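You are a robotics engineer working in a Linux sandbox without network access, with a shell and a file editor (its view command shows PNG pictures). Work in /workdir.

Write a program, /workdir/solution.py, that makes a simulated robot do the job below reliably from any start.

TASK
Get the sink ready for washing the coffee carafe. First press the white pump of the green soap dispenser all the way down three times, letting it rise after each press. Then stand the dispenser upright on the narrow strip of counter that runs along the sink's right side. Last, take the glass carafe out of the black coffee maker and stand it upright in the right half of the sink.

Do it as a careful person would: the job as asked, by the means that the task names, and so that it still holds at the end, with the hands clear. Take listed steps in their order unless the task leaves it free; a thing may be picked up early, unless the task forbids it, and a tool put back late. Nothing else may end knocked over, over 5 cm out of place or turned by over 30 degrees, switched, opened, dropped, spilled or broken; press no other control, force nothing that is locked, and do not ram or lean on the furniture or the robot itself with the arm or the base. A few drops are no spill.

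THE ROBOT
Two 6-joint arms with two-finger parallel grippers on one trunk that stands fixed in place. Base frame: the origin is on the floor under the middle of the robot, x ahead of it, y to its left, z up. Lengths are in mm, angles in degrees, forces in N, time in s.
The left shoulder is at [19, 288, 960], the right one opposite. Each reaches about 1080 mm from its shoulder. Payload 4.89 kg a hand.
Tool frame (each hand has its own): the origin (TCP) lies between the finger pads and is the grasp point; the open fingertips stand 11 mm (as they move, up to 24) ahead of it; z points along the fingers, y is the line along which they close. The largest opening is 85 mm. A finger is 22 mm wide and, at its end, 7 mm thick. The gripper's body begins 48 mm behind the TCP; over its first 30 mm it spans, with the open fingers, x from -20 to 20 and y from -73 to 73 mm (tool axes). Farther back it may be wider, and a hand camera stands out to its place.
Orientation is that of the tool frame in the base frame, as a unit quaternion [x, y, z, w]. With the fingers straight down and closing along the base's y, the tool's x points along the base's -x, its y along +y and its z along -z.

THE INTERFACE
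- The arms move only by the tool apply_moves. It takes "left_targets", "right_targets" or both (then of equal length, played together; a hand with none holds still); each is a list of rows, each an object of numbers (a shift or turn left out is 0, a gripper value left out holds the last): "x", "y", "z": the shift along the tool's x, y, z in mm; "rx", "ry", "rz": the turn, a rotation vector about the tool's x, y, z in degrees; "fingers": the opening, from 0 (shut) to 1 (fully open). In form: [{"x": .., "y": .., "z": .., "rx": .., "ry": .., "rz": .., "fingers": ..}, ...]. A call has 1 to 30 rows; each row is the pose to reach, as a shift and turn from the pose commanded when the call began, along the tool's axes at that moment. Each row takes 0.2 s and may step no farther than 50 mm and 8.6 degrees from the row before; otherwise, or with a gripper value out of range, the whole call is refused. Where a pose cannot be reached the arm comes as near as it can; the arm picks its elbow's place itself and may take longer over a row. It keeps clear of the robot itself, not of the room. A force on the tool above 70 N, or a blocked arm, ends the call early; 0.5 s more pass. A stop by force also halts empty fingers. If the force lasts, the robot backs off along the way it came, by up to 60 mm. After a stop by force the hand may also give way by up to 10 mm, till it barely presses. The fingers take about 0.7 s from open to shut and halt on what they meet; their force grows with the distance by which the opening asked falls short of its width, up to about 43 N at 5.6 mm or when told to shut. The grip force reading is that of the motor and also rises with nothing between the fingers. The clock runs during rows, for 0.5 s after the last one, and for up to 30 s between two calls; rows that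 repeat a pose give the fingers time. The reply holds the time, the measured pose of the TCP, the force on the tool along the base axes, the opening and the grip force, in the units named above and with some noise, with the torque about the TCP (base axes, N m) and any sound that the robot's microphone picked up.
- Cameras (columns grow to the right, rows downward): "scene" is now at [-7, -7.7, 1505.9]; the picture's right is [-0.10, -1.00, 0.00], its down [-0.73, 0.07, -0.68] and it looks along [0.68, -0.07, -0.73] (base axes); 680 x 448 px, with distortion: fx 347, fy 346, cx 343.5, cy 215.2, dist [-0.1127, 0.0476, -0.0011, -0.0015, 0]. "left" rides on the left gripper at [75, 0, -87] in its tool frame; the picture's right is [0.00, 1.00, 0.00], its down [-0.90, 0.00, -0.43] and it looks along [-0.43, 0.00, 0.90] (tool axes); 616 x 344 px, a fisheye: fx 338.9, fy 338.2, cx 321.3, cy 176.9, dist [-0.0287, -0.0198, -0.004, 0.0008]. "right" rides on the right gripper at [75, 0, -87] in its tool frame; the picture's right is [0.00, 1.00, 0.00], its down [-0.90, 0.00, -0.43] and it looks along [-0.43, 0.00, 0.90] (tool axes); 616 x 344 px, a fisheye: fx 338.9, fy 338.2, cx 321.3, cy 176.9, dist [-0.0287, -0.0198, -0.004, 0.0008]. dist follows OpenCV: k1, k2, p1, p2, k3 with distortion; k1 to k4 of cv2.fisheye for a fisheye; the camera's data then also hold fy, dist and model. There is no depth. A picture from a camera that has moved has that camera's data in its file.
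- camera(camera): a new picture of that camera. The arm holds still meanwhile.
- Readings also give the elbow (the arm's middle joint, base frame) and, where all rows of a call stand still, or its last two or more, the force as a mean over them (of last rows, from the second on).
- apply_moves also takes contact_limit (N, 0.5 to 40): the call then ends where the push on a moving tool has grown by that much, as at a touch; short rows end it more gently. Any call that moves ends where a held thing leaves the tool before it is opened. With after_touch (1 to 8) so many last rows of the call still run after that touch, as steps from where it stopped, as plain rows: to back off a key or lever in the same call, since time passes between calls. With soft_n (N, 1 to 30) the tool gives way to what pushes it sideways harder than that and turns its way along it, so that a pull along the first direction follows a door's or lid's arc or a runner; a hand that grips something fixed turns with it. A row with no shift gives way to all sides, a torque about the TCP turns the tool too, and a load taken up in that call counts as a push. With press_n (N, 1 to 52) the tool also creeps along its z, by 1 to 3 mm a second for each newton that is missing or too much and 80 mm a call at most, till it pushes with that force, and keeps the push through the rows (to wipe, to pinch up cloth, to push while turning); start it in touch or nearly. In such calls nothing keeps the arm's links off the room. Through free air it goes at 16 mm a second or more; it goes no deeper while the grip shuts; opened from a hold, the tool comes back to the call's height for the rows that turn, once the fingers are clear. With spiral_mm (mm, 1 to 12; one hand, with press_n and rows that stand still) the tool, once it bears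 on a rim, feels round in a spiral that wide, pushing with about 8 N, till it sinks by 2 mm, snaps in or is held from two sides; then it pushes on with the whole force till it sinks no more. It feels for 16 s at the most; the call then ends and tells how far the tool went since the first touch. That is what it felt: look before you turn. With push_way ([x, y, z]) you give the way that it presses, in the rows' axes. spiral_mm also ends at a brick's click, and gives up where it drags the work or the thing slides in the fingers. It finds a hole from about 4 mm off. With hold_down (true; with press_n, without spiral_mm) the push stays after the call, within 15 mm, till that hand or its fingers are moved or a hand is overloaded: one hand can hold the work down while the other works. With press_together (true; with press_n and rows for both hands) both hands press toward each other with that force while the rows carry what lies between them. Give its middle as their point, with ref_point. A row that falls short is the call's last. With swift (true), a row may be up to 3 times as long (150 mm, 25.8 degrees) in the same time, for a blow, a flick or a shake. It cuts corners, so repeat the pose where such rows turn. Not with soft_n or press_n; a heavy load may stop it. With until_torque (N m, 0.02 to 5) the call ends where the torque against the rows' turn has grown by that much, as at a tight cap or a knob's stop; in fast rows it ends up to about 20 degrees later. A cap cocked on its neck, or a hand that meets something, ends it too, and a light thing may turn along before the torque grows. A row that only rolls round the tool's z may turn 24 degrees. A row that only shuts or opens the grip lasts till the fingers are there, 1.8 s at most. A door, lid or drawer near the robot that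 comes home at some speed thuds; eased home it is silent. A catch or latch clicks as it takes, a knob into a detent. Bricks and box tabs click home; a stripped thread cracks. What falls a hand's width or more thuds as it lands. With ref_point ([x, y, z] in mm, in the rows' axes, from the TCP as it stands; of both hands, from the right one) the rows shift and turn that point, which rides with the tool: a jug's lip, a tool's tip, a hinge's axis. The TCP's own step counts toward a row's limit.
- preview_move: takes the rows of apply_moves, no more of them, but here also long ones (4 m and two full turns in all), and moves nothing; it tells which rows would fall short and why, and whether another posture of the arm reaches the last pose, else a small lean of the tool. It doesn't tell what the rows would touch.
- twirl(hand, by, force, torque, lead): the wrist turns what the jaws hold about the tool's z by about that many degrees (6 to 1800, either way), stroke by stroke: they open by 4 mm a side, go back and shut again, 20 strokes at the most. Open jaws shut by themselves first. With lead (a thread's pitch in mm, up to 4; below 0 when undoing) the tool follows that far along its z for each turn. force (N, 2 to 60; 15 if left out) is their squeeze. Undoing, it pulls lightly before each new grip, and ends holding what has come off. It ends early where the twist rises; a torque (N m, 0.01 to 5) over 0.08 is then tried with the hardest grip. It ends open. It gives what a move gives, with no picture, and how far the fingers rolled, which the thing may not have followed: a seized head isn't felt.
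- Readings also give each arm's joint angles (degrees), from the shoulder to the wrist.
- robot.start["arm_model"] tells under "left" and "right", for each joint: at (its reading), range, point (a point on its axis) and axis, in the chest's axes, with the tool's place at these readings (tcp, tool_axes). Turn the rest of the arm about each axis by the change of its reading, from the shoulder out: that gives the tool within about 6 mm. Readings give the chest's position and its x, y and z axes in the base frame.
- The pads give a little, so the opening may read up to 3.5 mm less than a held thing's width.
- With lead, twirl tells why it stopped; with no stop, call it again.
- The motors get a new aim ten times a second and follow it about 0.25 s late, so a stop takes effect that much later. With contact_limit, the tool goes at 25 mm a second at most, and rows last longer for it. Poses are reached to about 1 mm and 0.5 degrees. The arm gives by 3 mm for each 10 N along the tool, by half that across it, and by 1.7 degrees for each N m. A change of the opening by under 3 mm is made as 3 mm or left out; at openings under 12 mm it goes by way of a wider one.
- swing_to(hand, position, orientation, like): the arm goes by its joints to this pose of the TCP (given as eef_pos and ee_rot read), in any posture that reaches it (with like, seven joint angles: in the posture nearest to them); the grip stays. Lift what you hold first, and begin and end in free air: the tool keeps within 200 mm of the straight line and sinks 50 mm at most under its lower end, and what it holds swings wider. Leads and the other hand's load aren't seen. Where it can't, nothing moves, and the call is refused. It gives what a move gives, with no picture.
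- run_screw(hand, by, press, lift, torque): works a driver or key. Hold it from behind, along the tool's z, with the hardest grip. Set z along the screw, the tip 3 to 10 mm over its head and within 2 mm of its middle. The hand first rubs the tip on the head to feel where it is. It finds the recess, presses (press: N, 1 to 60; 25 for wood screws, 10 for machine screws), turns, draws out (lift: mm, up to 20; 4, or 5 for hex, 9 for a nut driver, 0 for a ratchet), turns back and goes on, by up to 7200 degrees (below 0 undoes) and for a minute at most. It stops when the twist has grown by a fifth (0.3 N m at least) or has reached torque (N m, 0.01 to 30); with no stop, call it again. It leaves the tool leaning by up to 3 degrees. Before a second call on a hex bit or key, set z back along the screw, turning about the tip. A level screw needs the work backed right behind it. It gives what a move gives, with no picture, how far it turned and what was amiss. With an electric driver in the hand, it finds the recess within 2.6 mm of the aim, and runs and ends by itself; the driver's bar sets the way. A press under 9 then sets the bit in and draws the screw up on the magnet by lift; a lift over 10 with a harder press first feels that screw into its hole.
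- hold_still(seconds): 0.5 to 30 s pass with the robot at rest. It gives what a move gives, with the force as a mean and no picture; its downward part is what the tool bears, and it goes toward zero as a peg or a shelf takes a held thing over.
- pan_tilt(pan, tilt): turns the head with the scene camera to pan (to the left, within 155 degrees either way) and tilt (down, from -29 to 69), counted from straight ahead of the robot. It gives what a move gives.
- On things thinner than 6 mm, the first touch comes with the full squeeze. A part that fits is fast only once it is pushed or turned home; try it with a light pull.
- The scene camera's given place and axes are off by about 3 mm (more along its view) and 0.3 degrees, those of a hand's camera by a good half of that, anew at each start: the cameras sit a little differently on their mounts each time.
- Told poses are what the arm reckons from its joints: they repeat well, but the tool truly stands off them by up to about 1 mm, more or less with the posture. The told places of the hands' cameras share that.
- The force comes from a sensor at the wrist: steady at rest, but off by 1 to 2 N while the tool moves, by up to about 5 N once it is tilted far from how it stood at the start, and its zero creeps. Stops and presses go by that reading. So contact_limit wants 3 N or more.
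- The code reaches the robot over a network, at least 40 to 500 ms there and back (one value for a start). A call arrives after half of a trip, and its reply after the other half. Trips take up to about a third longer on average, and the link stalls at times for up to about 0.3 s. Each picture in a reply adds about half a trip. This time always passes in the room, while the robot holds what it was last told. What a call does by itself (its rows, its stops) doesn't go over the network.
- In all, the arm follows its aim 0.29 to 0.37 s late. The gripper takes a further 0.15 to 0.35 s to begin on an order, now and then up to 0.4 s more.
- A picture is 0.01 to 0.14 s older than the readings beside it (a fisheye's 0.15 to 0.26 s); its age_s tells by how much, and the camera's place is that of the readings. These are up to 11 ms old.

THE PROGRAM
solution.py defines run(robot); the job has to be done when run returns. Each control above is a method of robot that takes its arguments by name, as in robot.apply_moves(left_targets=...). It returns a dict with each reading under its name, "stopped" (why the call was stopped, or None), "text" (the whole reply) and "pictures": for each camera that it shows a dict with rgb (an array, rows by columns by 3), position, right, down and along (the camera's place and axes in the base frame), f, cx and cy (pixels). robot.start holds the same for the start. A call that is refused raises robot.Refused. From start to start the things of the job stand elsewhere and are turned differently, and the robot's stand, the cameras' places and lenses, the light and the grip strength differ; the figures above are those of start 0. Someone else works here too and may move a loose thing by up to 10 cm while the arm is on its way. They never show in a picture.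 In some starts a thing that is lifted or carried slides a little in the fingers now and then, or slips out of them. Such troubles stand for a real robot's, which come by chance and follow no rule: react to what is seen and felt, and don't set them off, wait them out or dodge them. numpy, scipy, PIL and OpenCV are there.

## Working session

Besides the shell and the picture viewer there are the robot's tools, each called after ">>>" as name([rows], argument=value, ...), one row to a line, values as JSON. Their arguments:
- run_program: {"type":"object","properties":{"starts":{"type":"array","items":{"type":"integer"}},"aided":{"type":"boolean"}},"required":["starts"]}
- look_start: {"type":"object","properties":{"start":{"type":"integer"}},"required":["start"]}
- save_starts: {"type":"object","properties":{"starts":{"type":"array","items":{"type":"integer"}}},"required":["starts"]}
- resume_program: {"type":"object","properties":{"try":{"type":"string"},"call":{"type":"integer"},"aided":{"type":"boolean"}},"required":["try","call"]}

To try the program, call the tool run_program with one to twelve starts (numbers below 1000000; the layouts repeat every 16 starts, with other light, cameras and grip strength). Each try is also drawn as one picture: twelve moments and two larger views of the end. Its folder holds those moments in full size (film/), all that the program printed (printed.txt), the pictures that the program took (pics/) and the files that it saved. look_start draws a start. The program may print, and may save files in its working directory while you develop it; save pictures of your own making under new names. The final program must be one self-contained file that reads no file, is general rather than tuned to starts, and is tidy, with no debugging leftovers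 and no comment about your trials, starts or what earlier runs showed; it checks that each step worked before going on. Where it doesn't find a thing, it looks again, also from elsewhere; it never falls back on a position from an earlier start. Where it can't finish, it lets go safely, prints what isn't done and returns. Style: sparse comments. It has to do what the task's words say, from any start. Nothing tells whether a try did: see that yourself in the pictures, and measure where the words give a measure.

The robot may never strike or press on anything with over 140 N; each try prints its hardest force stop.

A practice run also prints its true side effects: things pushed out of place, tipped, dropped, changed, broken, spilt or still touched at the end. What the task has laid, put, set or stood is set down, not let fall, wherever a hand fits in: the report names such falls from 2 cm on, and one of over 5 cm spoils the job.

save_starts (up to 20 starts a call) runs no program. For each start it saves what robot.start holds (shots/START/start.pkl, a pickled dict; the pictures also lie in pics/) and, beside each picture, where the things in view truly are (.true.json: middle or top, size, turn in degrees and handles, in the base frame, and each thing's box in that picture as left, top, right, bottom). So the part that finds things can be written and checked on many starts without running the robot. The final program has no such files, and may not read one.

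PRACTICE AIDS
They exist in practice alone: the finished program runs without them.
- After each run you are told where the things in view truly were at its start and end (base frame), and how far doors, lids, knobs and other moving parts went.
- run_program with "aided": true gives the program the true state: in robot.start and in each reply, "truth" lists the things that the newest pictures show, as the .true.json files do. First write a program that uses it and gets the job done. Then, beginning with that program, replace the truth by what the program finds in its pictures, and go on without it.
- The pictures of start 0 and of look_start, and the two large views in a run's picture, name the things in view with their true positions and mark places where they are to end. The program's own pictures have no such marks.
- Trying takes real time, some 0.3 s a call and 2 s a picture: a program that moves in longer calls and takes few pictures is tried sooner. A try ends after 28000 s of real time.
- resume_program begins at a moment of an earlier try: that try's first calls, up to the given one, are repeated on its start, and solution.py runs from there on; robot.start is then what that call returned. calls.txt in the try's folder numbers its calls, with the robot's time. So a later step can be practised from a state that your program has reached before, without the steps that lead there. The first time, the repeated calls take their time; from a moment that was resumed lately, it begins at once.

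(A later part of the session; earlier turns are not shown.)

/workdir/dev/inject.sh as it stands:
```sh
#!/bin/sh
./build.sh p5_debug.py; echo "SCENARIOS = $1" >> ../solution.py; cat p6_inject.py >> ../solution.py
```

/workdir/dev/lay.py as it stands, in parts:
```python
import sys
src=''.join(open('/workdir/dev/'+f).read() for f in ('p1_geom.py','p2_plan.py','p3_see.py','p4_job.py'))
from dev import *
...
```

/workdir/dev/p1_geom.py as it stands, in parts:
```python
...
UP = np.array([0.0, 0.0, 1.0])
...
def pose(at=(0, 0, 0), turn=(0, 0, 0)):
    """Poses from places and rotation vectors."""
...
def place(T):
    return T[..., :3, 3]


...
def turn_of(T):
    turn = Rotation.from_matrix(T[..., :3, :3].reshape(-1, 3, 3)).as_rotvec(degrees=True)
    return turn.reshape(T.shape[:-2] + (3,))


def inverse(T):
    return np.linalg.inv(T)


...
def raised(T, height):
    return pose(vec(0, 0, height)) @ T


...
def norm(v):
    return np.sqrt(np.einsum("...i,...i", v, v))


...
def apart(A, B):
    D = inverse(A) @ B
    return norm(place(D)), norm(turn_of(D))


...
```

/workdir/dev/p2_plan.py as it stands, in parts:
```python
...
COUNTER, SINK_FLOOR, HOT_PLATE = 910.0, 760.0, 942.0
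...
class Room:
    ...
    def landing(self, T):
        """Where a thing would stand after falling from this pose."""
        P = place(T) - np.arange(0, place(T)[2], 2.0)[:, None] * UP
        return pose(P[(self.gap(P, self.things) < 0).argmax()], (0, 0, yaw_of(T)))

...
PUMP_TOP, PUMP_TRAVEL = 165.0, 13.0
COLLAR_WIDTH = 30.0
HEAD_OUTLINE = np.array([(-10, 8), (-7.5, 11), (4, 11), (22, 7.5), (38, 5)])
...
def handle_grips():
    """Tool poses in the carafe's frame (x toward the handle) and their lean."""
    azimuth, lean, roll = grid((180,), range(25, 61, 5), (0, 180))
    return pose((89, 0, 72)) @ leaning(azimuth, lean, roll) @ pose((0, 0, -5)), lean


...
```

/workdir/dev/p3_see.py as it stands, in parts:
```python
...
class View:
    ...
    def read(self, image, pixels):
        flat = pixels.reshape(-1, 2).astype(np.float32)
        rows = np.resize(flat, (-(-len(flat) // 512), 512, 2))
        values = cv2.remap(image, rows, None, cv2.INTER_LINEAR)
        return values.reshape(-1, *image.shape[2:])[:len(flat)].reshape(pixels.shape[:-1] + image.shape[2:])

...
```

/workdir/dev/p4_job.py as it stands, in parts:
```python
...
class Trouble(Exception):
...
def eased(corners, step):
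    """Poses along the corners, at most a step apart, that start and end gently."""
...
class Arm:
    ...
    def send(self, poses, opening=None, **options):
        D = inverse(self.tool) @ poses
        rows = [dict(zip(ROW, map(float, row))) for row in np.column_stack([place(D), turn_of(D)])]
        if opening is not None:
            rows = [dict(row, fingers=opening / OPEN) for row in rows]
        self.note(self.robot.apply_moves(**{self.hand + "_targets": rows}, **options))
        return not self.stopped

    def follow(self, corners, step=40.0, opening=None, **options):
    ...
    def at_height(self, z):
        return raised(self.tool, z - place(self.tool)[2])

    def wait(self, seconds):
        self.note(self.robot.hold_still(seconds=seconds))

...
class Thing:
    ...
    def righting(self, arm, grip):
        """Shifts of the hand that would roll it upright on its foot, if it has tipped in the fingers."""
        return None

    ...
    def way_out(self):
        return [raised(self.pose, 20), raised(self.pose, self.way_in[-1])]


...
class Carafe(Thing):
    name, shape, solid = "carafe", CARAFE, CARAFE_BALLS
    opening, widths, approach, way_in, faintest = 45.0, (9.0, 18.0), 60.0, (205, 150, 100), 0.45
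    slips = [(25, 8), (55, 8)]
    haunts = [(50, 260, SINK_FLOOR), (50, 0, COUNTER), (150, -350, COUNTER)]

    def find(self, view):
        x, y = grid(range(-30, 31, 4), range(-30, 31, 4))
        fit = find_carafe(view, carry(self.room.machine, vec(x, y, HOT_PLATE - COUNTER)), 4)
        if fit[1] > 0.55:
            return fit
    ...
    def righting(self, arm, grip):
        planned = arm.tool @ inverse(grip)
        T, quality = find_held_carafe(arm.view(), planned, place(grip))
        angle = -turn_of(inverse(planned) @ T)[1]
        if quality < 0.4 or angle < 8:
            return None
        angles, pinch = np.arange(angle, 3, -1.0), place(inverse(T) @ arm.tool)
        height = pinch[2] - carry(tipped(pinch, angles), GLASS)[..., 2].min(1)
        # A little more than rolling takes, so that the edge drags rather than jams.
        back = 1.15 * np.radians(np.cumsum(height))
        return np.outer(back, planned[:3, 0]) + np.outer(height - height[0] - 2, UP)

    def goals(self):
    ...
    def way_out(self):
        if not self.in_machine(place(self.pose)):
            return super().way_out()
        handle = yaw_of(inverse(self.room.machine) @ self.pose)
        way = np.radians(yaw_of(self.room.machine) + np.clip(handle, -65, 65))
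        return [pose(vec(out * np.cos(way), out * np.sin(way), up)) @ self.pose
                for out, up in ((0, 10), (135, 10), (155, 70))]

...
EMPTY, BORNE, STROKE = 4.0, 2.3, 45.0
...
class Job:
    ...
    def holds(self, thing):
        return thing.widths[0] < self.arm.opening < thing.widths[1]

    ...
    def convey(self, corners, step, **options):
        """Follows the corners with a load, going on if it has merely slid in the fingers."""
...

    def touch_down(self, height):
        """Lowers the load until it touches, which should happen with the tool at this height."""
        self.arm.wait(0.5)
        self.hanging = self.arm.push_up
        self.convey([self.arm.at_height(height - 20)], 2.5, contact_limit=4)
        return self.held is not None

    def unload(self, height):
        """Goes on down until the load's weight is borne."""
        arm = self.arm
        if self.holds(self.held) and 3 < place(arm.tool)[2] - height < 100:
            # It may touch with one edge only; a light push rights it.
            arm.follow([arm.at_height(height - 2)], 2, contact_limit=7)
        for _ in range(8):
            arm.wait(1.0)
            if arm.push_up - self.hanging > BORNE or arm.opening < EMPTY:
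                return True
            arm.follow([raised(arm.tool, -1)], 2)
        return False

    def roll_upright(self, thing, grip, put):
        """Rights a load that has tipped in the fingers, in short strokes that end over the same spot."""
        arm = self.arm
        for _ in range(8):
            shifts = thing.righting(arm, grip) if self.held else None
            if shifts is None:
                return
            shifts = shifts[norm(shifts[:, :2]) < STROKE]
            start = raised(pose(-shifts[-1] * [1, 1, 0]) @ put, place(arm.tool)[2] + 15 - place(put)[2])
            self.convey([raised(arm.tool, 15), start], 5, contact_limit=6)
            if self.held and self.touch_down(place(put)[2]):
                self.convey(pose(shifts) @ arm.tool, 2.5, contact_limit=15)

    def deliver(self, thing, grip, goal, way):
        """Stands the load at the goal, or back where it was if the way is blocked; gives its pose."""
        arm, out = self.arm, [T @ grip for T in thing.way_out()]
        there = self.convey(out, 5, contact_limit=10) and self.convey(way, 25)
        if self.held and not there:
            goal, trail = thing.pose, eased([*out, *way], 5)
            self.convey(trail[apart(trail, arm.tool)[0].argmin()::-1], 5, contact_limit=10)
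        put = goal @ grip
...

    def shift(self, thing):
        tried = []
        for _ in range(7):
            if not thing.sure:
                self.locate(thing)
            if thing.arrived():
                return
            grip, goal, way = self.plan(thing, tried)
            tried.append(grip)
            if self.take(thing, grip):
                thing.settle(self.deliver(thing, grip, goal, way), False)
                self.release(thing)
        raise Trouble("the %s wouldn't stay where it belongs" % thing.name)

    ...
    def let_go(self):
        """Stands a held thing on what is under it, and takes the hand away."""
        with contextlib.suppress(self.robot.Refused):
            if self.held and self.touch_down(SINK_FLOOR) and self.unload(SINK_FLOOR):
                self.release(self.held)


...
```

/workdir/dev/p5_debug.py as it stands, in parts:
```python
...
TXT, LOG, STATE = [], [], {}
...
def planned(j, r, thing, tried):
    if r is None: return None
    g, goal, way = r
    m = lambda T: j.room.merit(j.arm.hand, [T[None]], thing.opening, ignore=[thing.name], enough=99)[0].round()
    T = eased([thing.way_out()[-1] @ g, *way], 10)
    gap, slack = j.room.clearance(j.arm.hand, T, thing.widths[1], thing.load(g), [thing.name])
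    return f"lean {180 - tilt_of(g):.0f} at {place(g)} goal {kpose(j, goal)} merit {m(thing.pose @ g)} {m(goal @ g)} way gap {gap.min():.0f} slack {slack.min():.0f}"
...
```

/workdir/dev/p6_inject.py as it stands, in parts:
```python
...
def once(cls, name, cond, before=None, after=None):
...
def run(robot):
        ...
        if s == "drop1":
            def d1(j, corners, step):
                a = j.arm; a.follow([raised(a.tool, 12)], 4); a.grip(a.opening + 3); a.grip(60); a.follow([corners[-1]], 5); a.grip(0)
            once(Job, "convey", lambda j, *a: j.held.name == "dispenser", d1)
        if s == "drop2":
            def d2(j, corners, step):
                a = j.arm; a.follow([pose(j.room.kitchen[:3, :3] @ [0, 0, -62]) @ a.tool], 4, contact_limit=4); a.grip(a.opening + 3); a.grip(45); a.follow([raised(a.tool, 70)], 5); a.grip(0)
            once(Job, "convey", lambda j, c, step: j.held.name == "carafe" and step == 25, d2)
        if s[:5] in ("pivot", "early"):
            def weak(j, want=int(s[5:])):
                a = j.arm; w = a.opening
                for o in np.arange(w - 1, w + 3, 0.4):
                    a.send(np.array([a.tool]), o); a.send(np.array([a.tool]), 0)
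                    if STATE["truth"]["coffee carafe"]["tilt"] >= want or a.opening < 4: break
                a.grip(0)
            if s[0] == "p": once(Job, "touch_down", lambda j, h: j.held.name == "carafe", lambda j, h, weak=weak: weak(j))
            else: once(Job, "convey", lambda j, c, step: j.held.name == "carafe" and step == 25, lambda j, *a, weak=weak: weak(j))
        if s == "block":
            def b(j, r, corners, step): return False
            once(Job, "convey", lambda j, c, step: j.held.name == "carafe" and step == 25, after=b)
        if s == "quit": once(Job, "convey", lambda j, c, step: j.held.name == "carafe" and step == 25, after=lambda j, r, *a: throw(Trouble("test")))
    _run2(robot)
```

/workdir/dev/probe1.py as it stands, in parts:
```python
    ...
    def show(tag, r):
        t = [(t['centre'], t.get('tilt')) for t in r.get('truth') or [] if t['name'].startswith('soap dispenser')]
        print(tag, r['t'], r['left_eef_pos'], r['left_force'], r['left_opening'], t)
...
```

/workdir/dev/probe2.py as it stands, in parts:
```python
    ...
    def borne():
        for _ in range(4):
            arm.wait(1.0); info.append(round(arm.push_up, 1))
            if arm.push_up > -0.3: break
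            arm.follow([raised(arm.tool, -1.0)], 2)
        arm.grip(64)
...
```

```bash
cd /workdir/dev; cat > show.sh <<'E'
#!/bin/sh
# show.sh RUN_DIR PATTERN : log from the pattern on, shortened
sed -n "/$2/,\$p" ../runs/$1/log.txt | sed -E 's/  +/ /g; s/STOP stopped in row [0-9]+ \(\w+ hand\): the force on the tool changed.*/TOUCH/; s/\[\[[-0-9., ]*\] yaw [-0-9.]* //; s/\.0\b//g' | grep -vE "^ ?(convey|picture|route|touch_down|\['stopped)" | cut -c1-170
E
chmod +x show.sh; ./show.sh 025_start50 "take carafe" | head -60; echo; ./show.sh 025_start47 "inject" | head -70
```

```text
 take carafe True [747.1 185.5 942. ] -177 K [ 218.3 -278.4 942. ] yaw -177.3 tilt 0 [942, 1053]] (0.4s)
 #80 t 167.6 l n23 cl 10 at [ 550. 176.4 1028.3] F [-1.8 0.3 -2.1] o 14.1 tilt 3 [946, 1064]] 
 #81 t 172.8 l n22 cl 10 at [ 500.3 174.2 1087.5] F [-2. 1.1 -3.1] o 14.1 tilt 2 [1006, 1123]] 
!! inject convey
 #82 t 174.5 l n1 cl - at [ 500.1 173.8 1087.7] F [-1.6 1.5 -0.6] o 12.9 tilt 61 [-40, 171]] ['heard: thud']
 #83 t 175.8 l n1 cl - at [ 500.1 173.8 1087.7] F [-1.7 1.5 -0.5] o 0 tilt 96 [-37, 144]] 
 #84 t 177.1 l n3 cl - at [ 500.1 173.8 1087.7] F [-1.8 1.4 -0.5] o 0 tilt 96 [-37, 144]] 
 #85 t 182.5 l n23 cl - at [ 478.4 473.5 1143.1] F [-4.3 1.6 0.4] o 0 tilt 96 [-37, 144]] 
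 #86 t 187.8 l n23 cl - at [543.1 767.7 935.3] F [-4.6 1.5 0.9] o 0 tilt 96 [-37, 144]] 
 deliver [ 59.6 223.5 759.6] yaw 120.1 (0.1s)
 #87 t 189.8 l n3 cl - at [543.1 767.7 935.3] F [-4.6 1.4 0.9] o 45.6 
 #88 t 193.6 l n15 cl 10 at [523.7 801.4 981.4] F [-4.3 2. -0.4] o 45.6 
 release carafe None [589. 687.6 759.6] 120 K [ 59.6 223.5 759.6] yaw 120.1 tilt 96 [-37, 144]] (0.0s)
 #89 t 196.9 l n13 cl - at [ 535. 780.9 1078.1] F [-0.4 0.2 -0.8] o 85.1 
 find q 0.23 (1.2s)
 find q 0.43 (2.3s)
 glimpse carafe False [589. 687.6 759.6] 120 K [ 59.6 223.5 759.6] yaw 120.1 tilt 96 [-37, 144]] (2.3s)
 #92 t 205.3 l n19 cl - at [ 484.7 659.5 1077.4] F [ 0. 0.6 -0.1] o 85.1 
 find q 0.42 (1.5s)
 find q 0.31 (2.3s)
 glimpse carafe False [589. 687.6 759.6] 120 K [ 59.6 223.6 759.6] yaw 120.1 tilt 96 [-37, 144]] (2.3s)
 #95 t 214 l n19 cl - at [ 578.8 615.8 1078.6] F [ 1. -0.1 -0.1] o 85.1 
 find q 0.26 (1.2s)
 find q 0.30 (2.0s)
 glimpse carafe False [589. 687.6 759.6] 120 K [ 59.6 223.6 759.6] yaw 120.1 tilt 96 [-37, 144]] (2.0s)
 #98 t 221.9 l n18 cl - at [ 475.3 435.6 1227.6] F [0. 0.1 0.3] o 85.1 
 find q 0.34 (2.7s)
 find q 0.35 (3.1s)
 glimpse carafe False [589. 687.6 759.6] 120 K [ 59.6 223.6 759.6] yaw 120.1 tilt 96 [-37, 144]] (3.1s)
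 #101 t 231.7 l n15 cl - at [ 490.6 113.3 1176.7] F [-1.7 1.3 -0.5] o 85.1 
 find q 0.39 (2.5s)
 find q 0.33 (2.5s)
 glimpse carafe False [589. 687.6 759.6] 120 K [ 59.6 223.6 759.6] yaw 120.1 tilt 96 [-37, 144]] (2.5s)
 #104 t 243.4 l n25 cl - at [ 402.7 773.1 1027.8] F [-1.8 0.9 0.3] o 85.1 
 find q 0.34 (1.9s)
 find q 0.38 (2.7s)
 glimpse carafe False [589. 687.6 759.6] 120 K [ 59.6 223.6 759.6] yaw 120.1 tilt 96 [-37, 144]] (2.7s)
 #107 t 252.8 l n19 cl - at [ 577.3 571.4 1229.2] F [-0.3 0.7 0.1] o 85.1 
 find q 0.37 (1.8s)
 find q 0.38 (2.4s)
 glimpse carafe False [589. 687.6 759.6] 120 K [ 59.6 223.6 759.6] yaw 120.1 tilt 96 [-37, 144]] (2.4s)
 #110 t 261 l n15 cl - at [ 525. 268.5 1139.5] F [-3.5 1.6 0.4] o 85.1 
 find q 0.23 (1.3s)
 find q 0.31 (2.9s)
 glimpse carafe False [589. 687.6 759.6] 120 K [ 59.6 223.6 759.6] yaw 120.1 tilt 96 [-37, 144]] (2.9s)

!! inject touch_down
 #75 t 204 l n1 cl - at [932.1 25.9 935.5] F [ 0.2 -0.1 1.5] o 14.1 tilt 64 [754, 942]] 
 #76 t 205.4 l n1 cl - at [932.1 25.9 935.5] F [ 0.2 -0.1 1.6] o 14.1 tilt 64 [754, 942]] 
 #77 t 207.2 l n3 cl - at [932.1 25.9 935.5] F [ 0.2 -0.1 1.7] o 14.1 tilt 64 [754, 942]] 
 #78 t 208.7 l n0 cl - at [932.1 25.9 935.5] F [0.1 0.1 1.6] o 14.1 tilt 64 [754, 942]] 
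 #79 t 210.8 l n26 cl 4 at [932.5 25.5 931.3] F [ 0.4 -0.3 2.7] o 14.1 tilt 64 [750, 938]] TOUCH
 #80 t 212.5 l n3 cl - at [932.4 25.5 931.3] F [ 0.5 -0.3 2.2] o 14.1 tilt 64 [750, 938]] 
 in hand q 0.72 angle 60 slide [15.7 -1.4 -1.7] tilt 64 [750, 938]]
 #82 t 217.3 l n14 cl 6 at [935.8 -14.1 945.7] F [ 0. 0.2 -0.5] o 14.1 tilt 64 [764, 952]] 
 #83 t 218.8 l n0 cl - at [935.8 -14.1 945.8] F [ 0. 0.3 -0.4] o 14.1 tilt 64 [764, 952]] 
 #84 t 221.6 l n19 cl 4 at [936. -14.4 931.1] F [ 0.3 -0.2 2.2] o 14.1 tilt 64 [749, 938]] TOUCH
 #85 t 223.5 l n3 cl - at [936.1 -14.3 931.1] F [ 0.5 -0.7 1.7] o 14.1 tilt 64 [749, 938]] 
 #86 t 228.7 l n20 cl 15 at [932.4 29.6 927. ] F [ 0.4 -0.6 6.5] o 14.1 tilt 49 [750, 940]] 
 in hand q 0.76 angle 46.5 slide [17.5 -0.7 1.3] tilt 49 [750, 940]]
 #88 t 233.8 l n15 cl 6 at [936.4 -16. 937.3] F [-0.2 -0.2 -0.7] o 14.1 tilt 49 [760, 950]] 
 #89 t 235.4 l n0 cl - at [936.4 -16. 937.3] F [-0.1 -0.3 -0.7] o 14.1 tilt 49 [760, 950]] 
 #90 t 237.8 l n26 cl 4 at [935.9 -16.3 927.4] F [ 0. -0.7 0.1] o 14.1 tilt 49 [750, 940]] TOUCH
 #91 t 239.7 l n3 cl - at [935.9 -16.2 927.6] F [ 0. -0.4 -0.4] o 14.1 tilt 49 [750, 941]] 
 #92 t 245.3 l n22 cl 15 at [932. 28.2 909.9] F [ 0. -0.1 3.2] o 14.1 tilt 30 [752, 927]] 
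 in hand q 0.81 angle 27.9 slide [19.7 -1.2 7.7] tilt 30 [752, 927]]
 #94 t 250.3 l n15 cl 6 at [936. -16.2 925. ] F [0.7 0.2 1.5] o 14.1 tilt 45 [750, 939]] 
 #95 t 251.9 l n0 cl - at [936. -16.2 925. ] F [ 0.7 -0.1 1.4] o 14.1 tilt 45 [750, 939]] 
 #96 t 253.5 l n23 cl 4 at [935.9 -16.5 924.9] F [0. 0. 3.1] o 14.1 tilt 45 [750, 939]] TOUCH
 #97 t 255.4 l n3 cl - at [936. -16.4 924.9] F [ 0.2 -0.1 2.5] o 14.1 tilt 45 [750, 939]] 
 #98 t 261.6 l n25 cl 15 at [931.7 27.5 890.2] F [ 0.7 -0.1 2.2] o 14.1 tilt 17 [755, 907]] 
 in hand q 0.78 angle 17.4 slide [21. -1.2 9.5] tilt 17 [755, 907]]
 #100 t 266.2 l n13 cl 6 at [935. -4.9 905.3] F [0.2 0.1 1.9] o 14.1 tilt 27 [753, 922]] 
 #101 t 267.8 l n0 cl - at [935. -4.9 905.3] F [0.3 0. 1.9] o 14.1 tilt 27 [753, 922]] 
 #102 t 273.1 l n20 cl 4 at [936.2 -3.9 856. ] F [1.2 1.6 4.4] o 14.1 tilt 1 [759, 873]] 
 #103 t 277.3 l n19 cl 4 at [933.9 -5.3 821.5] F [ 0.4 -0.4 2.8] o 14.1 tilt 29 [731, 906]] TOUCH
 #104 t 279.1 l n3 cl - at [933.9 -5.4 821.6] F [ 0.4 -0.2 2.6] o 14.1 tilt 29 [731, 906]] 
 #105 t 284.6 l n22 cl 15 at [932.9 20.9 798.4] F [ 0.1 -1. 1.8] o 14.1 tilt 63 [741, 935]] ['the left wrist leant on something, up to 60 N', 'hardest press of base, trun
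 in hand q 0.18 angle 83.5 slide [ -8.2 -1.5 -17.5] tilt 63 [741, 935]]
 roll_upright None (0.9s)
 #107 t 287.7 l n0 cl - at [932.9 20.9 798.4] F [ 0.2 -1.3 1.8] o 14.1 tilt 63 [741, 935]] ['the left wrist leant on something, up to 61 N', 'hardest press of base, trunk
 #108 t 289.6 l n3 cl - at [932.9 20.9 798.4] F [ 0. -1. 1.9] o 14.1 tilt 63 [741, 935]] ['the left wrist leant on something, up to 61 N', 'hardest press of base, trunk o
 #109 t 291.8 l n0 cl - at [932.9 20.9 798.4] F [-0.1 -0.9 2.1] o 14.1 tilt 63 [741, 935]] ['the left wrist leant on something, up to 56 N', 'hardest press of base, trunk
 #110 t 293.3 l n3 cl - at [933.1 21.5 799.5] F [ 1.2 -2.1 3.3] o 14.1 tilt 62 [741, 935]] STOP stopped in row 3 (left hand): the arm was blocked (hand on something outsi
 #111 t 295.5 l n0 cl - at [933.3 21.9 799.5] F [-0.4 -1.2 2.3] o 14.1 tilt 62 [741, 935]] ['the left wrist leant on something, up to 4 N', 'hardest press of base, trunk 
 #112 t 297.3 l n3 cl - at [933.5 22. 799.5] F [-0.5 -0.8 2.3] o 14.1 tilt 62 [741, 935]] ['the left wrist leant on something, up to 6 N', 'hardest press of base, trunk o
 #113 t 299.4 l n0 cl - at [933.5 22. 799.5] F [-0.3 -0.7 2.3] o 14.1 tilt 62 [741, 935]] ['the left wrist leant on something, up to 6 N', 'hardest press of base, trunk o
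 #114 t 301.2 l n3 cl - at [933.8 21.8 799.5] F [-0.4 -0.7 2.2] o 14.1 tilt 62 [741, 935]] ['the left wrist leant on something, up to 8 N', 'hardest press of base, trunk 
 #115 t 303.4 l n0 cl - at [933.8 21.7 799.5] F [-0.4 -0.6 2.5] o 14.1 tilt 62 [741, 935]] ['the left wrist leant on something, up to 7 N', 'hardest press of base, trunk 
 #116 t 305.3 l n3 cl - at [934. 21.6 799.5] F [-0.2 -1.1 2.6] o 14.1 tilt 62 [741, 935]] ['the left forearm leant on something, up to 13 N', 'hardest press of base, trun
 #117 t 307.4 l n0 cl - at [934. 21.6 799.5] F [-0.3 -0.7 2.5] o 14.1 tilt 62 [741, 935]] ['the left forearm leant on something, up to 13 N', 'hardest press of base, trun
 #118 t 309.1 l n3 cl - at [934. 21.7 799.5] F [-0.3 -1.1 2.6] o 14.1 tilt 62 [741, 935]] ['the left forearm leant on something, up to 20 N', 'hardest press of base, trun
 #119 t 311.1 l n0 cl - at [934. 21.7 799.5] F [-0.3 -0.8 2.4] o 14.1 tilt 62 [741, 935]] ['the left forearm leant on something, up to 20 N', 'hardest press of base, trun
 #120 t 312.9 l n3 cl - at [934.1 21.7 799.5] F [-0.5 -0.9 2.2] o 14.1 tilt 62 [741, 935]] ['the left forearm leant on something, up to 25 N', 'hardest press of base, tru
 #121 t 314.9 l n0 cl - at [934.2 21.7 799.5] F [-0.4 -0.8 2.2] o 14.1 tilt 62 [741, 935]] ['the left forearm leant on something, up to 25 N', 'hardest press of base, tru
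 #122 t 316.7 l n3 cl - at [934.5 22. 799.9] F [-0.3 -0.6 1.9] o 14.1 tilt 61 [741, 934]] ['the left forearm leant on something, up to 27 N', 'hardest press of base, trun
 unload False (0.1s)
 #123 t 318.2 l n0 cl - at [934.5 22. 800. ] F [-0.2 -0.5 1.8] o 14.1 tilt 61 [741, 934]] ['the left forearm leant on something, up to 27 N', 'hardest press of base, trun
 #124 t 320.7 l n14 cl 4 at [938.9 22.2 802.4] F [ 0.2 -0.5 2. ] o 14.1 tilt 58 [740, 933]] STOP stopped in row 8 (left hand): the arm was blocked (forearm on something o
 #125 t 322.4 l n3 cl - at [938.9 22.2 802.4] F [-0.2 -0.4 2. ] o 14.1 tilt 58 [740, 933]] ['the left forearm leant on something, up to 22 N', 'hardest press of base, tru
 #126 t 325.5 l n25 cl 7 at [943.3 22.2 806.4] F [-0.8 0.5 3.6] o 13.4 tilt 52 [739, 930]] STOP stopped in row 10 (left hand): the arm was blocked (forearm on something o
 #127 t 327.6 l n0 cl - at [943.5 22.1 806.5] F [-0.4 -0.6 2.8] o 13.4 tilt 52 [739, 930]] ['the left forearm leant on something, up to 25 N', 'hardest press of base, tru
 #128 t 329.5 l n3 cl - at [943.6 22.1 806.6] F [-0.5 -0.4 3. ] o 13.4 tilt 52 [739, 930]] ['the left forearm leant on something, up to 27 N', 'hardest press of base, tru
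 #129 t 331.5 l n0 cl - at [943.6 22.1 806.6] F [-0.3 -1. 2.8] o 13.4 tilt 52 [739, 930]] ['the left forearm leant on something, up to 22 N', 'hardest press of base, trun
 #130 t 333.4 l n3 cl - at [943.6 22.1 806.7] F [-0.5 -0.6 2.7] o 13.4 tilt 52 [739, 930]] ['the left forearm leant on something, up to 26 N', 'hardest press of base, tru
 #131 t 335.4 l n0 cl - at [943.6 22.1 806.7] F [-0.6 -0.8 2.9] o 13.4 tilt 52 [739, 930]] ['the left forearm leant on something, up to 27 N', 'hardest press of base, tru
 #132 t 337.1 l n3 cl - at [944.3 22.2 807.1] F [-0.5 -1. 2.5] o 13.4 tilt 52 [739, 930]] ['the left forearm leant on something, up to 27 N', 'hardest press of base, trun
 #133 t 339.2 l n0 cl - at [944.4 22.2 807.2] F [-0.5 -1. 2.4] o 13.4 tilt 52 [739, 930]] ['the left forearm leant on something, up to 22 N', 'hardest press of base, trun
 #134 t 341.1 l n3 cl - at [944.4 22.2 807.2] F [-0.5 -0.8 2.6] o 13.4 tilt 52 [739, 930]] ['the left forearm leant on something, up to 29 N', 'hardest press of base, tru
 #135 t 343.1 l n0 cl - at [944.4 22.1 807.3] F [-0.5 -1.1 2.6] o 13.4 tilt 51 [739, 930]] ['the left forearm leant on something, up to 29 N', 'hardest press of base, tru
 #136 t 344.9 l n3 cl - at [944.4 22.1 807.3] F [-0.7 -0.7 2.6] o 13.4 tilt 51 [739, 930]] ['the left forearm leant on something, up to 33 N', 'hardest press of base, tru
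 #137 t 346.9 l n0 cl - at [944.5 22.1 807.3] F [-0.6 -0.9 2.7] o 13.4 tilt 51 [739, 930]] ['the left forearm leant on something, up to 33 N', 'hardest press of base, tru
 #138 t 348.7 l n3 cl - at [944.6 22.1 807.4] F [-0.6 -1. 2.5] o 13.4 tilt 51 [738, 930]] ['the left forearm leant on something, up to 38 N', 'hardest press of base, trun
 #139 t 350.8 l n0 cl - at [944.7 22.1 807.6] F [-0.3 -0.9 2.8] o 13.4 tilt 51 [738, 930]] ['the left forearm leant on something, up to 43 N', 'hardest press of base, tru
 #140 t 352.5 l n3 cl - at [944.6 22.3 807.6] F [-0.3 -0.7 2.7] o 13.4 tilt 51 [738, 930]] ['the left forearm leant on something, up to 47 N', 'hardest press of base, tru
 #141 t 354.6 l n0 cl - at [944.6 22.3 807.6] F [-0.4 -0.8 2.5] o 13.4 tilt 51 [738, 930]] ['the left forearm leant on something, up to 48 N', 'hardest press of base, tru
```

```bash
cd /workdir/dev; python - <<'E'
s=open('p4_job.py').read()
def rep(old,new):
    global s
    assert s.count(old)==1,old
    s=s.replace(old,new)
rep('''        angle = -turn_of(inverse(planned) @ T)[1]
        if quality < 0.4 or angle < 8:
            return None
        angles, pinch = np.arange(angle, 3, -1.0), place(inverse(T) @ arm.tool)
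''','''        if quality < 0.4:
            return None
        angles = np.linspace(max(-turn_of(inverse(planned) @ T)[1], 0), 0, 40)
        pinch = place(inverse(T) @ arm.tool)
''')
rep('''        back = 1.15 * np.radians(np.cumsum(height))
        return np.outer(back, planned[:3, 0]) + np.outer(height - height[0] - 2, UP)
''','''        back = 1.15 * np.cumsum(height) * np.radians(angles[-2])
        return np.outer(back, planned[:3, 0]) + np.outer(height - height[0], UP)
''')
rep("(205, 150, 100)","(205, 160, 120)")
rep("raised(self.pose, self.way_in[-1])]","raised(self.pose, self.way_in[-1])]")
a=s.index("    def touch_down(self"); b=s.index("    def shift(self, thing):")
s=s[:a]+'''    def touch_down(self, height):
        """Lowers the load until it touches, which should happen with the tool at this height."""
        arm = self.arm
        arm.wait(0.5)
        self.hanging = arm.push_up
        for z in [*np.arange(place(arm.tool)[2] - 45, height + 10, -45), height - 6]:
            if not self.convey([arm.at_height(z)], 2.5, contact_limit=4) or arm.push_up - self.hanging > BORNE / 2:
                break
        return self.held is not None

    def roll_upright(self, thing, grip, put):
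        """Rights a load that has tipped in the fingers, in short strokes that end over the same spot.
        Gives the tool's height at which it will stand flat."""
        arm, lowest = self.arm, place(put)[2]
        for _ in range(8):
            shifts = thing.righting(arm, grip) if self.held else None
            if shifts is None:
                break
            z, drop = place(arm.tool)[2], -shifts[-1, 2]
            if drop < 18 or z < lowest + 10:
                return max(z - drop - 3, lowest)
            shifts = shifts[(norm(shifts[:, :2]) < STROKE) & (shifts[:, 2] > max(-drop, lowest - z) + 6)]
            stroke = pose(shifts - shifts[-1] * [1, 1, 0]) @ raised(put, z - 2 - lowest)
            self.convey([raised(arm.tool, 15), raised(stroke[0], 17), *stroke], 2.5, contact_limit=12)
        return lowest

    def unload(self, height):
        """Goes on down until the load's weight is borne."""
        arm = self.arm
        if self.holds(self.held) and 3 < place(arm.tool)[2] - height < 110:
            # It may touch with one edge only; a light push rights it.
            arm.follow([arm.at_height(height - 2)], 2, contact_limit=7)
        for _ in range(8):
            arm.wait(1.0)
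            if arm.push_up - self.hanging > BORNE or arm.opening < EMPTY:
                return True
            if not arm.follow([raised(arm.tool, -1)], 2):
                break
        return False

    def deliver(self, thing, grip, goal, way):
        """Stands the load at the goal, or back where it was if the way is blocked; gives its pose."""
        arm, out = self.arm, [T @ grip for T in thing.way_out()]
        there = self.convey(out, 5, contact_limit=10) and self.convey(way, 25)
        if self.held and not there:
            goal, trail = thing.pose, eased([*out, *way], 5)
            self.convey(trail[apart(trail, arm.tool)[0].argmin()::-1], 5, contact_limit=10)
        height = place(goal @ grip)[2]
        if self.held and self.touch_down(height) and there:
            height = self.roll_upright(thing, grip, goal @ grip)
        if not self.held:
            return self.room.landing(arm.tool @ inverse(grip))
        if self.unload(height) or (there and place(arm.tool)[2] < height + 3):
            return goal
        raise Trouble("nothing bears the " + thing.name)

'''+s[b:]
rep("""        with contextlib.suppress(self.robot.Refused):
            if self.held and self.touch_down(SINK_FLOOR) and self.unload(SINK_FLOOR):""","""        lowest = SINK_FLOOR + HANDLE_HEIGHT
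        with contextlib.suppress(self.robot.Refused):
            if self.held and self.touch_down(lowest) and self.unload(lowest):""")
open('p4_job.py','w').write(s)
s=open('p2_plan.py').read()
rep("COLLAR_WIDTH = 30.0","COLLAR_WIDTH, HANDLE_HEIGHT = 30.0, 72.0")
rep("pose((89, 0, 72))","pose((89, 0, HANDLE_HEIGHT))")
open('p2_plan.py','w').write(s)
s=open('p6_inject.py').read()
a=s.index('        if s[:5] in ("pivot"'); b=s.index('        if s == "block":')
s=s[:a]+'''        if s[:5] == "pivot":
            def weak(j, h, want=int(s[5:7]), o=float(s[8:] or 12.2)):
                a = j.arm; top = a.tool; t = np.radians(want)
                a.follow([a.at_height(h + (134 * np.sin(t) + 72 * np.cos(t) - 72 if want < 60 else 105))], 8)
                for k in range(5):
                    a.send(np.array([a.tool]), o + 0.3 * k); a.send(np.array([a.tool]), 0)
                    if STATE["truth"]["coffee carafe"]["tilt"] >= want - 8 or a.opening < 4: break
                a.follow([top], 8)
            once(Job, "touch_down", lambda j, h: j.held.name == "carafe", weak)
'''+s[b:]
open('p6_inject.py','w').write(s)
E
./inject.sh '{2:"pivot25", 15:"pivot60:13.1", 1:"pivot45"}'
```

```text
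(no output)
```

>>> run_program(starts=[50,47,49], aided=true)

```text
start 50: the program ran to its end; ended at 211 s after 90 calls; force stops 0; side effects: none; picture: runs/026_start50/film.png
truly, at the start (base frame, mm): soap dispenser pump middle [588.0, 724.0, 918.0], slid to -0.0 (shut 0.0, open 13.0); soap dispenser middle [582.0, 716.0, 828.0], turned -126.0 degrees; sink counter top [530.0, 465.0, 910.0], turned -90.0 degrees; coffee carafe middle [727.0, 185.0, 997.0], turned -177.0 degrees; kitchen sink top [590.0, 689.0, 760.0], turned -90.0 degrees; coffee maker lid middle [765.0, 156.0, 1161.0], turned to -0.0 degrees (shut 0.0, open 58.0); drip coffee maker middle [763.0, 157.0, 1032.0], turned -152.0 degrees; coffee maker switch middle [711.0, 256.0, 927.0], turned to -0.0 degrees (shut 0.0, open 14.0); paper towel roll middle [775.0, 355.0, 1057.0], turned -90.0 degrees
truly, at the end (base frame, mm): soap dispenser pump middle [634.0, 467.0, 1068.0], slid to -0.0 (shut 0.0, open 13.0); soap dispenser middle [628.0, 460.0, 978.0], turned -130.0 degrees; sink counter top [530.0, 465.0, 910.0], turned -90.0 degrees; coffee carafe middle [579.0, 706.0, 815.0], turned 121.0 degrees; kitchen sink top [590.0, 689.0, 760.0], turned -90.0 degrees; lid middle [825.0, 472.0, 1153.0], turned -75.0 degrees; lid middle [830.0, 585.0, 1096.0], turned -80.0 degrees; paper towel roll middle [775.0, 355.0, 1057.0], turned -90.0 degrees; soap refill bottle middle [825.0, 472.0, 1034.0], turned -75.0 degrees; drip coffee maker plug middle [882.0, 432.0, 1255.0], turned -90.0 degrees; dish soap bottle middle [830.0, 585.0, 1007.0], turned -80.0 degrees; outlet reset button middle [898.0, 462.0, 1243.0], slid to 3.0 (shut 0.0, open 3.0); outlet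 test button middle [896.0, 462.0, 1267.0], slid to -0.0 (shut 0.0, open 3.0); drip coffee maker cord middle [846.0, 332.0, 1055.0]; sink stopper middle [832.0, 700.0, 932.0], turned -90.0 degrees; coffee maker switch middle [711.0, 256.0, 927.0], turned to -0.0 degrees (shut 0.0, open 14.0)
truly, parts that move: soap dispenser pump slides from 0 (shut) to 13 (open) mm: -0 at the start, -0 to 13 on the way, -0 at the end; coffee maker lid turns from 0 (shut) to 58 (open) degrees: -0 at the start, -0 to -0 on the way, -0 at the end; coffee maker switch turns from 0 (shut) to 14 (open) degrees: -0 at the start, -0 to -0 on the way, -0 at the end; faucet lever turns from 0 (shut) to 28 (open) degrees: -0 at the start, -0 to -0 on the way, -0 at the end; outlet reset button slides from 0 (shut) to 3 (open) mm: 3 at the start, 3 to 3 on the way, 3 at the end; outlet test button slides from 0 (shut) to 3 (open) mm: -0 at the start, -0 to -0 on the way, -0 at the end
Done.

start 47: the program ran to its end; ended at 235 s after 84 calls; force stops 0; side effects: carafe was dropped, not set down; coffee carafe was let fall 10 cm into its place; picture: runs/026_start47/film.png
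truly, at the start (base frame, mm): soap dispenser pump middle [932.0, 83.0, 918.0], slid to -0.0 (shut 0.0, open 13.0); soap dispenser middle [931.0, 93.0, 828.0], turned 97.0 degrees; sink counter top [739.0, -152.0, 910.0], turned -135.0 degrees; coffee carafe middle [681.0, -489.0, 997.0], turned 138.0 degrees; kitchen sink top [940.0, -36.0, 760.0], turned -135.0 degrees; coffee maker lid middle [687.0, -536.0, 1161.0], turned to -0.0 degrees (shut 0.0, open 58.0); drip coffee maker middle [686.0, -535.0, 1032.0], turned 163.0 degrees; paper towel roll middle [834.0, -403.0, 1057.0], turned -135.0 degrees; coffee maker switch middle [719.0, -427.0, 927.0], turned to -0.0 degrees (shut 0.0, open 14.0)
truly, at the end (base frame, mm): soap dispenser pump middle [796.0, -220.0, 1068.0], slid to -0.0 (shut 0.0, open 13.0); soap dispenser middle [792.0, -211.0, 978.0], turned 115.0 degrees; sink counter top [739.0, -152.0, 910.0], turned -135.0 degrees; coffee carafe middle [919.0, 51.0, 815.0], turned 112.0 degrees; kitchen sink top [940.0, -36.0, 760.0], turned -135.0 degrees; paper towel roll middle [834.0, -403.0, 1057.0], turned -135.0 degrees; lid middle [953.0, -355.0, 1153.0], turned -120.0 degrees; lid middle [1036.0, -279.0, 1096.0], turned -125.0 degrees; soap refill bottle middle [953.0, -355.0, 1034.0], turned -120.0 degrees; dish soap bottle middle [1036.0, -279.0, 1007.0], turned -125.0 degrees; coffee maker switch middle [719.0, -427.0, 927.0], turned to -0.0 degrees (shut 0.0, open 14.0); drip coffee maker cord middle [869.0, -469.0, 1055.0]; small skillet middle [597.0, -788.0, 1229.0], turned -135.0 degrees; drip coffee maker plug middle [965.0, -424.0, 1255.0], turned -135.0 degrees
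truly, parts that move: soap dispenser pump slides from 0 (shut) to 13 (open) mm: -0 at the start, -0 to 13 on the way, -0 at the end; coffee maker lid turns from 0 (shut) to 58 (open) degrees: -0 at the start, -0 to -0 on the way, -0 at the end; coffee maker switch turns from 0 (shut) to 14 (open) degrees: -0 at the start, -0 to -0 on the way, -0 at the end; mug cabinet right door turns from 0 (shut) to 105 (open) degrees: 0 at the start, 0 to 0 on the way, 0 at the end; faucet lever turns from 0 (shut) to 28 (open) degrees: -0 at the start, -0 to -0 on the way, -0 at the end; outlet test button slides from 0 (shut) to 3 (open) mm: -0 at the start, -0 to -0 on the way, -0 at the end
Done.

start 49: the program ran to its end; ended at 248 s after 102 calls; force stops 0; side effects: none; picture: runs/026_start49/film.png
truly, at the start (base frame, mm): soap dispenser pump middle [949.0, 85.0, 918.0], slid to -0.0 (shut 0.0, open 13.0); soap dispenser middle [940.0, 81.0, 828.0], turned -152.0 degrees; sink counter top [739.0, -81.0, 910.0], turned -135.0 degrees; coffee carafe middle [681.0, -419.0, 997.0], turned 138.0 degrees; kitchen sink top [940.0, 35.0, 760.0], turned -135.0 degrees; coffee maker lid middle [686.0, -466.0, 1161.0], turned to -0.0 degrees (shut 0.0, open 58.0); coffee maker switch middle [719.0, -356.0, 927.0], turned to -0.0 degrees (shut 0.0, open 14.0); drip coffee maker middle [686.0, -464.0, 1032.0], turned 163.0 degrees; paper towel roll middle [834.0, -332.0, 1057.0], turned -135.0 degrees
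truly, at the end (base frame, mm): soap dispenser pump middle [815.0, -158.0, 1068.0], slid to -0.0 (shut 0.0, open 13.0); soap dispenser middle [806.0, -154.0, 978.0], turned 154.0 degrees; sink counter top [739.0, -81.0, 910.0], turned -135.0 degrees; coffee carafe middle [963.0, -2.0, 815.0], turned 105.0 degrees; kitchen sink top [940.0, 35.0, 760.0], turned -135.0 degrees; paper towel roll middle [834.0, -332.0, 1057.0], turned -135.0 degrees; coffee maker lid middle [686.0, -466.0, 1161.0], turned to -0.0 degrees (shut 0.0, open 58.0); lid middle [952.0, -285.0, 1153.0], turned -120.0 degrees; lid middle [1036.0, -209.0, 1096.0], turned -125.0 degrees; soap refill bottle middle [952.0, -285.0, 1034.0], turned -120.0 degrees; drip coffee maker middle [686.0, -464.0, 1032.0], turned 163.0 degrees; dish soap bottle middle [1036.0, -209.0, 1007.0], turned -125.0 degrees; coffee maker switch middle [719.0, -356.0, 927.0], turned to -0.0 degrees (shut 0.0, open 14.0); drip coffee maker cord middle [869.0, -398.0, 1055.0]; small skillet middle [597.0, -717.0, 1229.0], turned -135.0 degrees; drip coffee maker plug middle [965.0, -354.0, 1255.0], turned -135.0 degrees
truly, parts that move: soap dispenser pump slides from 0 (shut) to 13 (open) mm: -0 at the start, -0 to 13 on the way, -0 at the end; coffee maker lid turns from 0 (shut) to 58 (open) degrees: -0 at the start, -0 to -0 on the way, -0 at the end; coffee maker switch turns from 0 (shut) to 14 (open) degrees: -0 at the start, -0 to -0 on the way, -0 at the end; faucet lever turns from 0 (shut) to 28 (open) degrees: -0 at the start, -0 to -0 on the way, -0 at the end; outlet reset button slides from 0 (shut) to 3 (open) mm: 3 at the start, 3 to 3 on the way, 3 at the end; outlet test button slides from 0 (shut)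 to 3 (open) mm: -0 at the start, -0 to -0 on the way, -0 at the end
Done.
```

```bash
cd /workdir/dev; for s in 50 47 49; do echo == $s; ./show.sh 026_start$s "inject" | sed '/release carafe/,$d' | head -48; done
```

```text
== 50
!! inject touch_down
 #69 t 157.9 l n12 cl - at [545.4 766.6 885.7] F [-4.5 2. -1.6] o 13.7 tilt 7 [791, 922]] 
 #70 t 159.8 l n1 cl - at [545.5 766.5 885.6] F [-4.4 2.1 -0.1] o 13.7 tilt 25 [753, 919]] 
 #71 t 161.1 l n1 cl - at [545.5 766.6 885.5] F [-4.5 2. -0.1] o 13.7 tilt 25 [753, 919]] 
 #72 t 164.2 l n12 cl - at [544.6 766.6 954.4] F [-4.4 1.8 -2.1] o 13.7 tilt 25 [822, 988]] 
 #73 t 165.3 l n0 cl - at [544.6 766.6 954.5] F [-4.3 1.6 -2.2] o 13.7 tilt 25 [822, 988]] 
 #74 t 170.2 l n21 cl 4 at [544. 766.1 909.9] F [-4. 1.7 -2. ] o 13.7 tilt 25 [777, 944]] 
 #75 t 173.3 l n21 cl 4 at [545. 766.1 885.3] F [-4.2 2. -0.9] o 13.7 tilt 25 [753, 919]] TOUCH
 #76 t 174.6 l n3 cl - at [544.9 766.3 885.2] F [-4.4 1.9 -1.7] o 13.7 tilt 25 [753, 919]] 
 in hand q 0.72 angle 23.3 slide [ 4.6 -1. -1.6] tilt 25 [753, 919]]
 #78 t 179.4 l n19 cl 12 at [560. 737.9 900.4] F [-5. 2.1 -2.5] o 13.7 tilt 24 [769, 934]] 
 #79 t 184 l n19 cl 12 at [555.5 746.5 870.6] F [-3.6 0.9 3.7] o 13.7 tilt 16 [756, 906]] 
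 #80 t 188.3 l n18 cl 12 at [542.8 767.8 841. ] F [-4.2 1.5 3.9] o 14.1 tilt 2 [759, 876]] 
 in hand q 0.75 angle 1.9 slide [ 0.5 -0.5 0.6] tilt 2 [759, 876]]
 roll_upright 835.8302222155949 (0.3s)
 #82 t 190.5 l n6 cl 7 at [541.9 768.2 836.3] F [-5.6 3. 8.3] o 14.1 tilt 0 [760, 871]] 
 #83 t 192.1 l n0 cl - at [542. 768.2 836.3] F [-5.5 3. 8.3] o 14.1 tilt 0 [760, 871]] 
 unload True (0.0s)
 deliver [ 60. 224. 760.] yaw 120 (0.4s)
 #84 t 194.7 l n3 cl - at [542. 768. 836.3] F [-4.3 2.1 0.7] o 17.1 tilt 0 [760, 871]] 
 #85 t 196.6 l n3 cl - at [542. 768. 836.3] F [-4.2 2. 0.9] o 45.2 tilt 0 [760, 871]] 
 #86 t 202.3 l n25 cl 10 at [543.7 766.1 942. ] F [-4.5 2.3 0.1] o 45.2 
== 47
!! inject touch_down
 #73 t 201.6 l n5 cl - at [932.2 28.2 941. ] F [ 0. -0.4 -0.1] o 13.4 tilt 0 [865, 976]] 
 #74 t 203.7 l n1 cl - at [932.3 28.7 941.5] F [-0.3 -0.3 1.8] o 12.8 tilt 0 [760, 871]] 
 #75 t 205.4 l n1 cl - at [932.3 28.7 941.5] F [-0.2 -0.4 1.7] o 0 tilt 0 [760, 871]] 
 #76 t 207.6 l n5 cl - at [931.9 27.4 954.6] F [-0.1 -0.1 1.5] o 0 tilt 0 [760, 871]] 
 #77 t 209.2 l n0 cl - at [931.9 27.4 954.6] F [-0.1 0.1 1.5] o 0 tilt 0 [760, 871]] 
 #78 t 214.5 l n21 cl 4 at [932. 27.3 909.5] F [ 0.4 -0.2 2.2] o 0 tilt 0 [760, 871]] 
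 deliver [ 80.8 204.6 759.8] yaw 140.2 (0.1s)
 #79 t 216.9 l n3 cl - at [932. 27.6 909.4] F [0.2 0. 2.1] o 45.4 
 #80 t 223.1 l n25 cl 10 at [ 932.7 27.5 1019.3] F [ 0.3 -0.2 1.9] o 45.4 
== 49
!! inject touch_down
 #74 t 176.4 l n9 cl - at [944.1 67.1 909.6] F [-0.9 -1. -2.1] o 14.1 tilt 2 [828, 944]] 
 #75 t 177.6 l n1 cl - at [944.1 67.1 909.7] F [-0.7 -1. -2.2] o 14.1 tilt 2 [828, 944]] 
 #76 t 178.7 l n1 cl - at [944.1 67.1 909.7] F [-0.5 -1. -2.2] o 14.1 tilt 2 [828, 944]] 
 #77 t 180.7 l n1 cl - at [944.4 67.4 909.6] F [-1. -0.3 0. ] o 14.1 tilt 41 [750, 936]] 
 #78 t 181.8 l n1 cl - at [944.4 67.4 909.6] F [-0.8 -0.3 0. ] o 14.1 tilt 41 [750, 936]] 
 #79 t 184.6 l n9 cl - at [943.5 67.2 955. ] F [-0.6 -1. -2.8] o 14.1 tilt 41 [796, 982]] 
 #80 t 185.8 l n0 cl - at [943.5 67.2 955.1] F [-0.6 -1. -2.7] o 14.1 tilt 41 [796, 982]] 
 #81 t 191 l n21 cl 4 at [944.1 66.7 910.3] F [-1.2 -0.4 -1.6] o 14.1 tilt 41 [751, 937]] 
 #82 t 192.4 l n21 cl 4 at [944.1 66.9 909.9] F [-0.7 -1.1 -0.7] o 14.1 tilt 41 [750, 936]] TOUCH
 #83 t 193.9 l n3 cl - at [944.1 66.9 910. ] F [-1. -1. -1.5] o 14.1 tilt 41 [750, 936]] 
 in hand q 0.83 angle 39.1 slide [13.2 1.7 -4.9] tilt 41 [750, 936]]
 #85 t 200.6 l n26 cl 12 at [955.3 28. 915.1] F [-0.3 -1.2 -1.9] o 14.1 tilt 41 [756, 942]] 
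 #86 t 206.6 l n25 cl 12 at [945.5 68.6 885.4] F [-1.1 -1.3 1.6] o 14.1 tilt 24 [754, 918]] 
 in hand q 0.78 angle 22.8 slide [ 9.3 1.5 -1.6] tilt 24 [754, 918]]
 #88 t 211.9 l n19 cl 12 at [953.2 36.5 899.1] F [-0.9 -1.1 -2.3] o 14.1 tilt 25 [765, 932]] 
 #89 t 216.4 l n18 cl 12 at [951.7 43.9 871.3] F [-1. -2.1 1.2] o 14.1 tilt 16 [756, 905]] 
 #90 t 221 l n18 cl 12 at [944.7 68. 841.6] F [-0.8 -1.7 0.3] o 14.1 tilt 2 [759, 876]] 
 in hand q 0.92 angle 4.6 slide [ 4.4 1.5 -1.9] tilt 2 [759, 875]]
 roll_upright 835.8302222155949 (0.5s)
 #92 t 223.7 l n6 cl 7 at [944.7 68.8 837.1] F [-0.7 -1.7 -0.2] o 14.1 tilt 1 [759, 872]] TOUCH
 #93 t 225.4 l n0 cl - at [944.8 69. 837.3] F [-0.9 -1.6 -1.9] o 14.1 tilt 0 [760, 872]] 
 #94 t 227 l n3 cl - at [944.8 69.1 837. ] F [-0.9 -1.4 2.3] o 14.1 tilt 1 [759, 872]] 
 #95 t 228.7 l n0 cl - at [944.8 69.2 837. ] F [-1. -1.3 2.6] o 14.1 tilt 1 [759, 872]] 
 unload True (0.0s)
 deliver [120. 205. 760.] yaw 150 (0.6s)
 #96 t 230.7 l n3 cl - at [944.7 69.1 836.9] F [-1.1 -1.6 0.7] o 17.3 tilt 0 [760, 871]] 
 #97 t 232.9 l n3 cl - at [944.7 69.1 837. ] F [-1. -1.6 0.8] o 45.2 tilt 0 [760, 871]] 
 #98 t 238.8 l n25 cl 10 at [944.5 67.5 945.7] F [-1.3 -1.2 0.2] o 45.2 
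```

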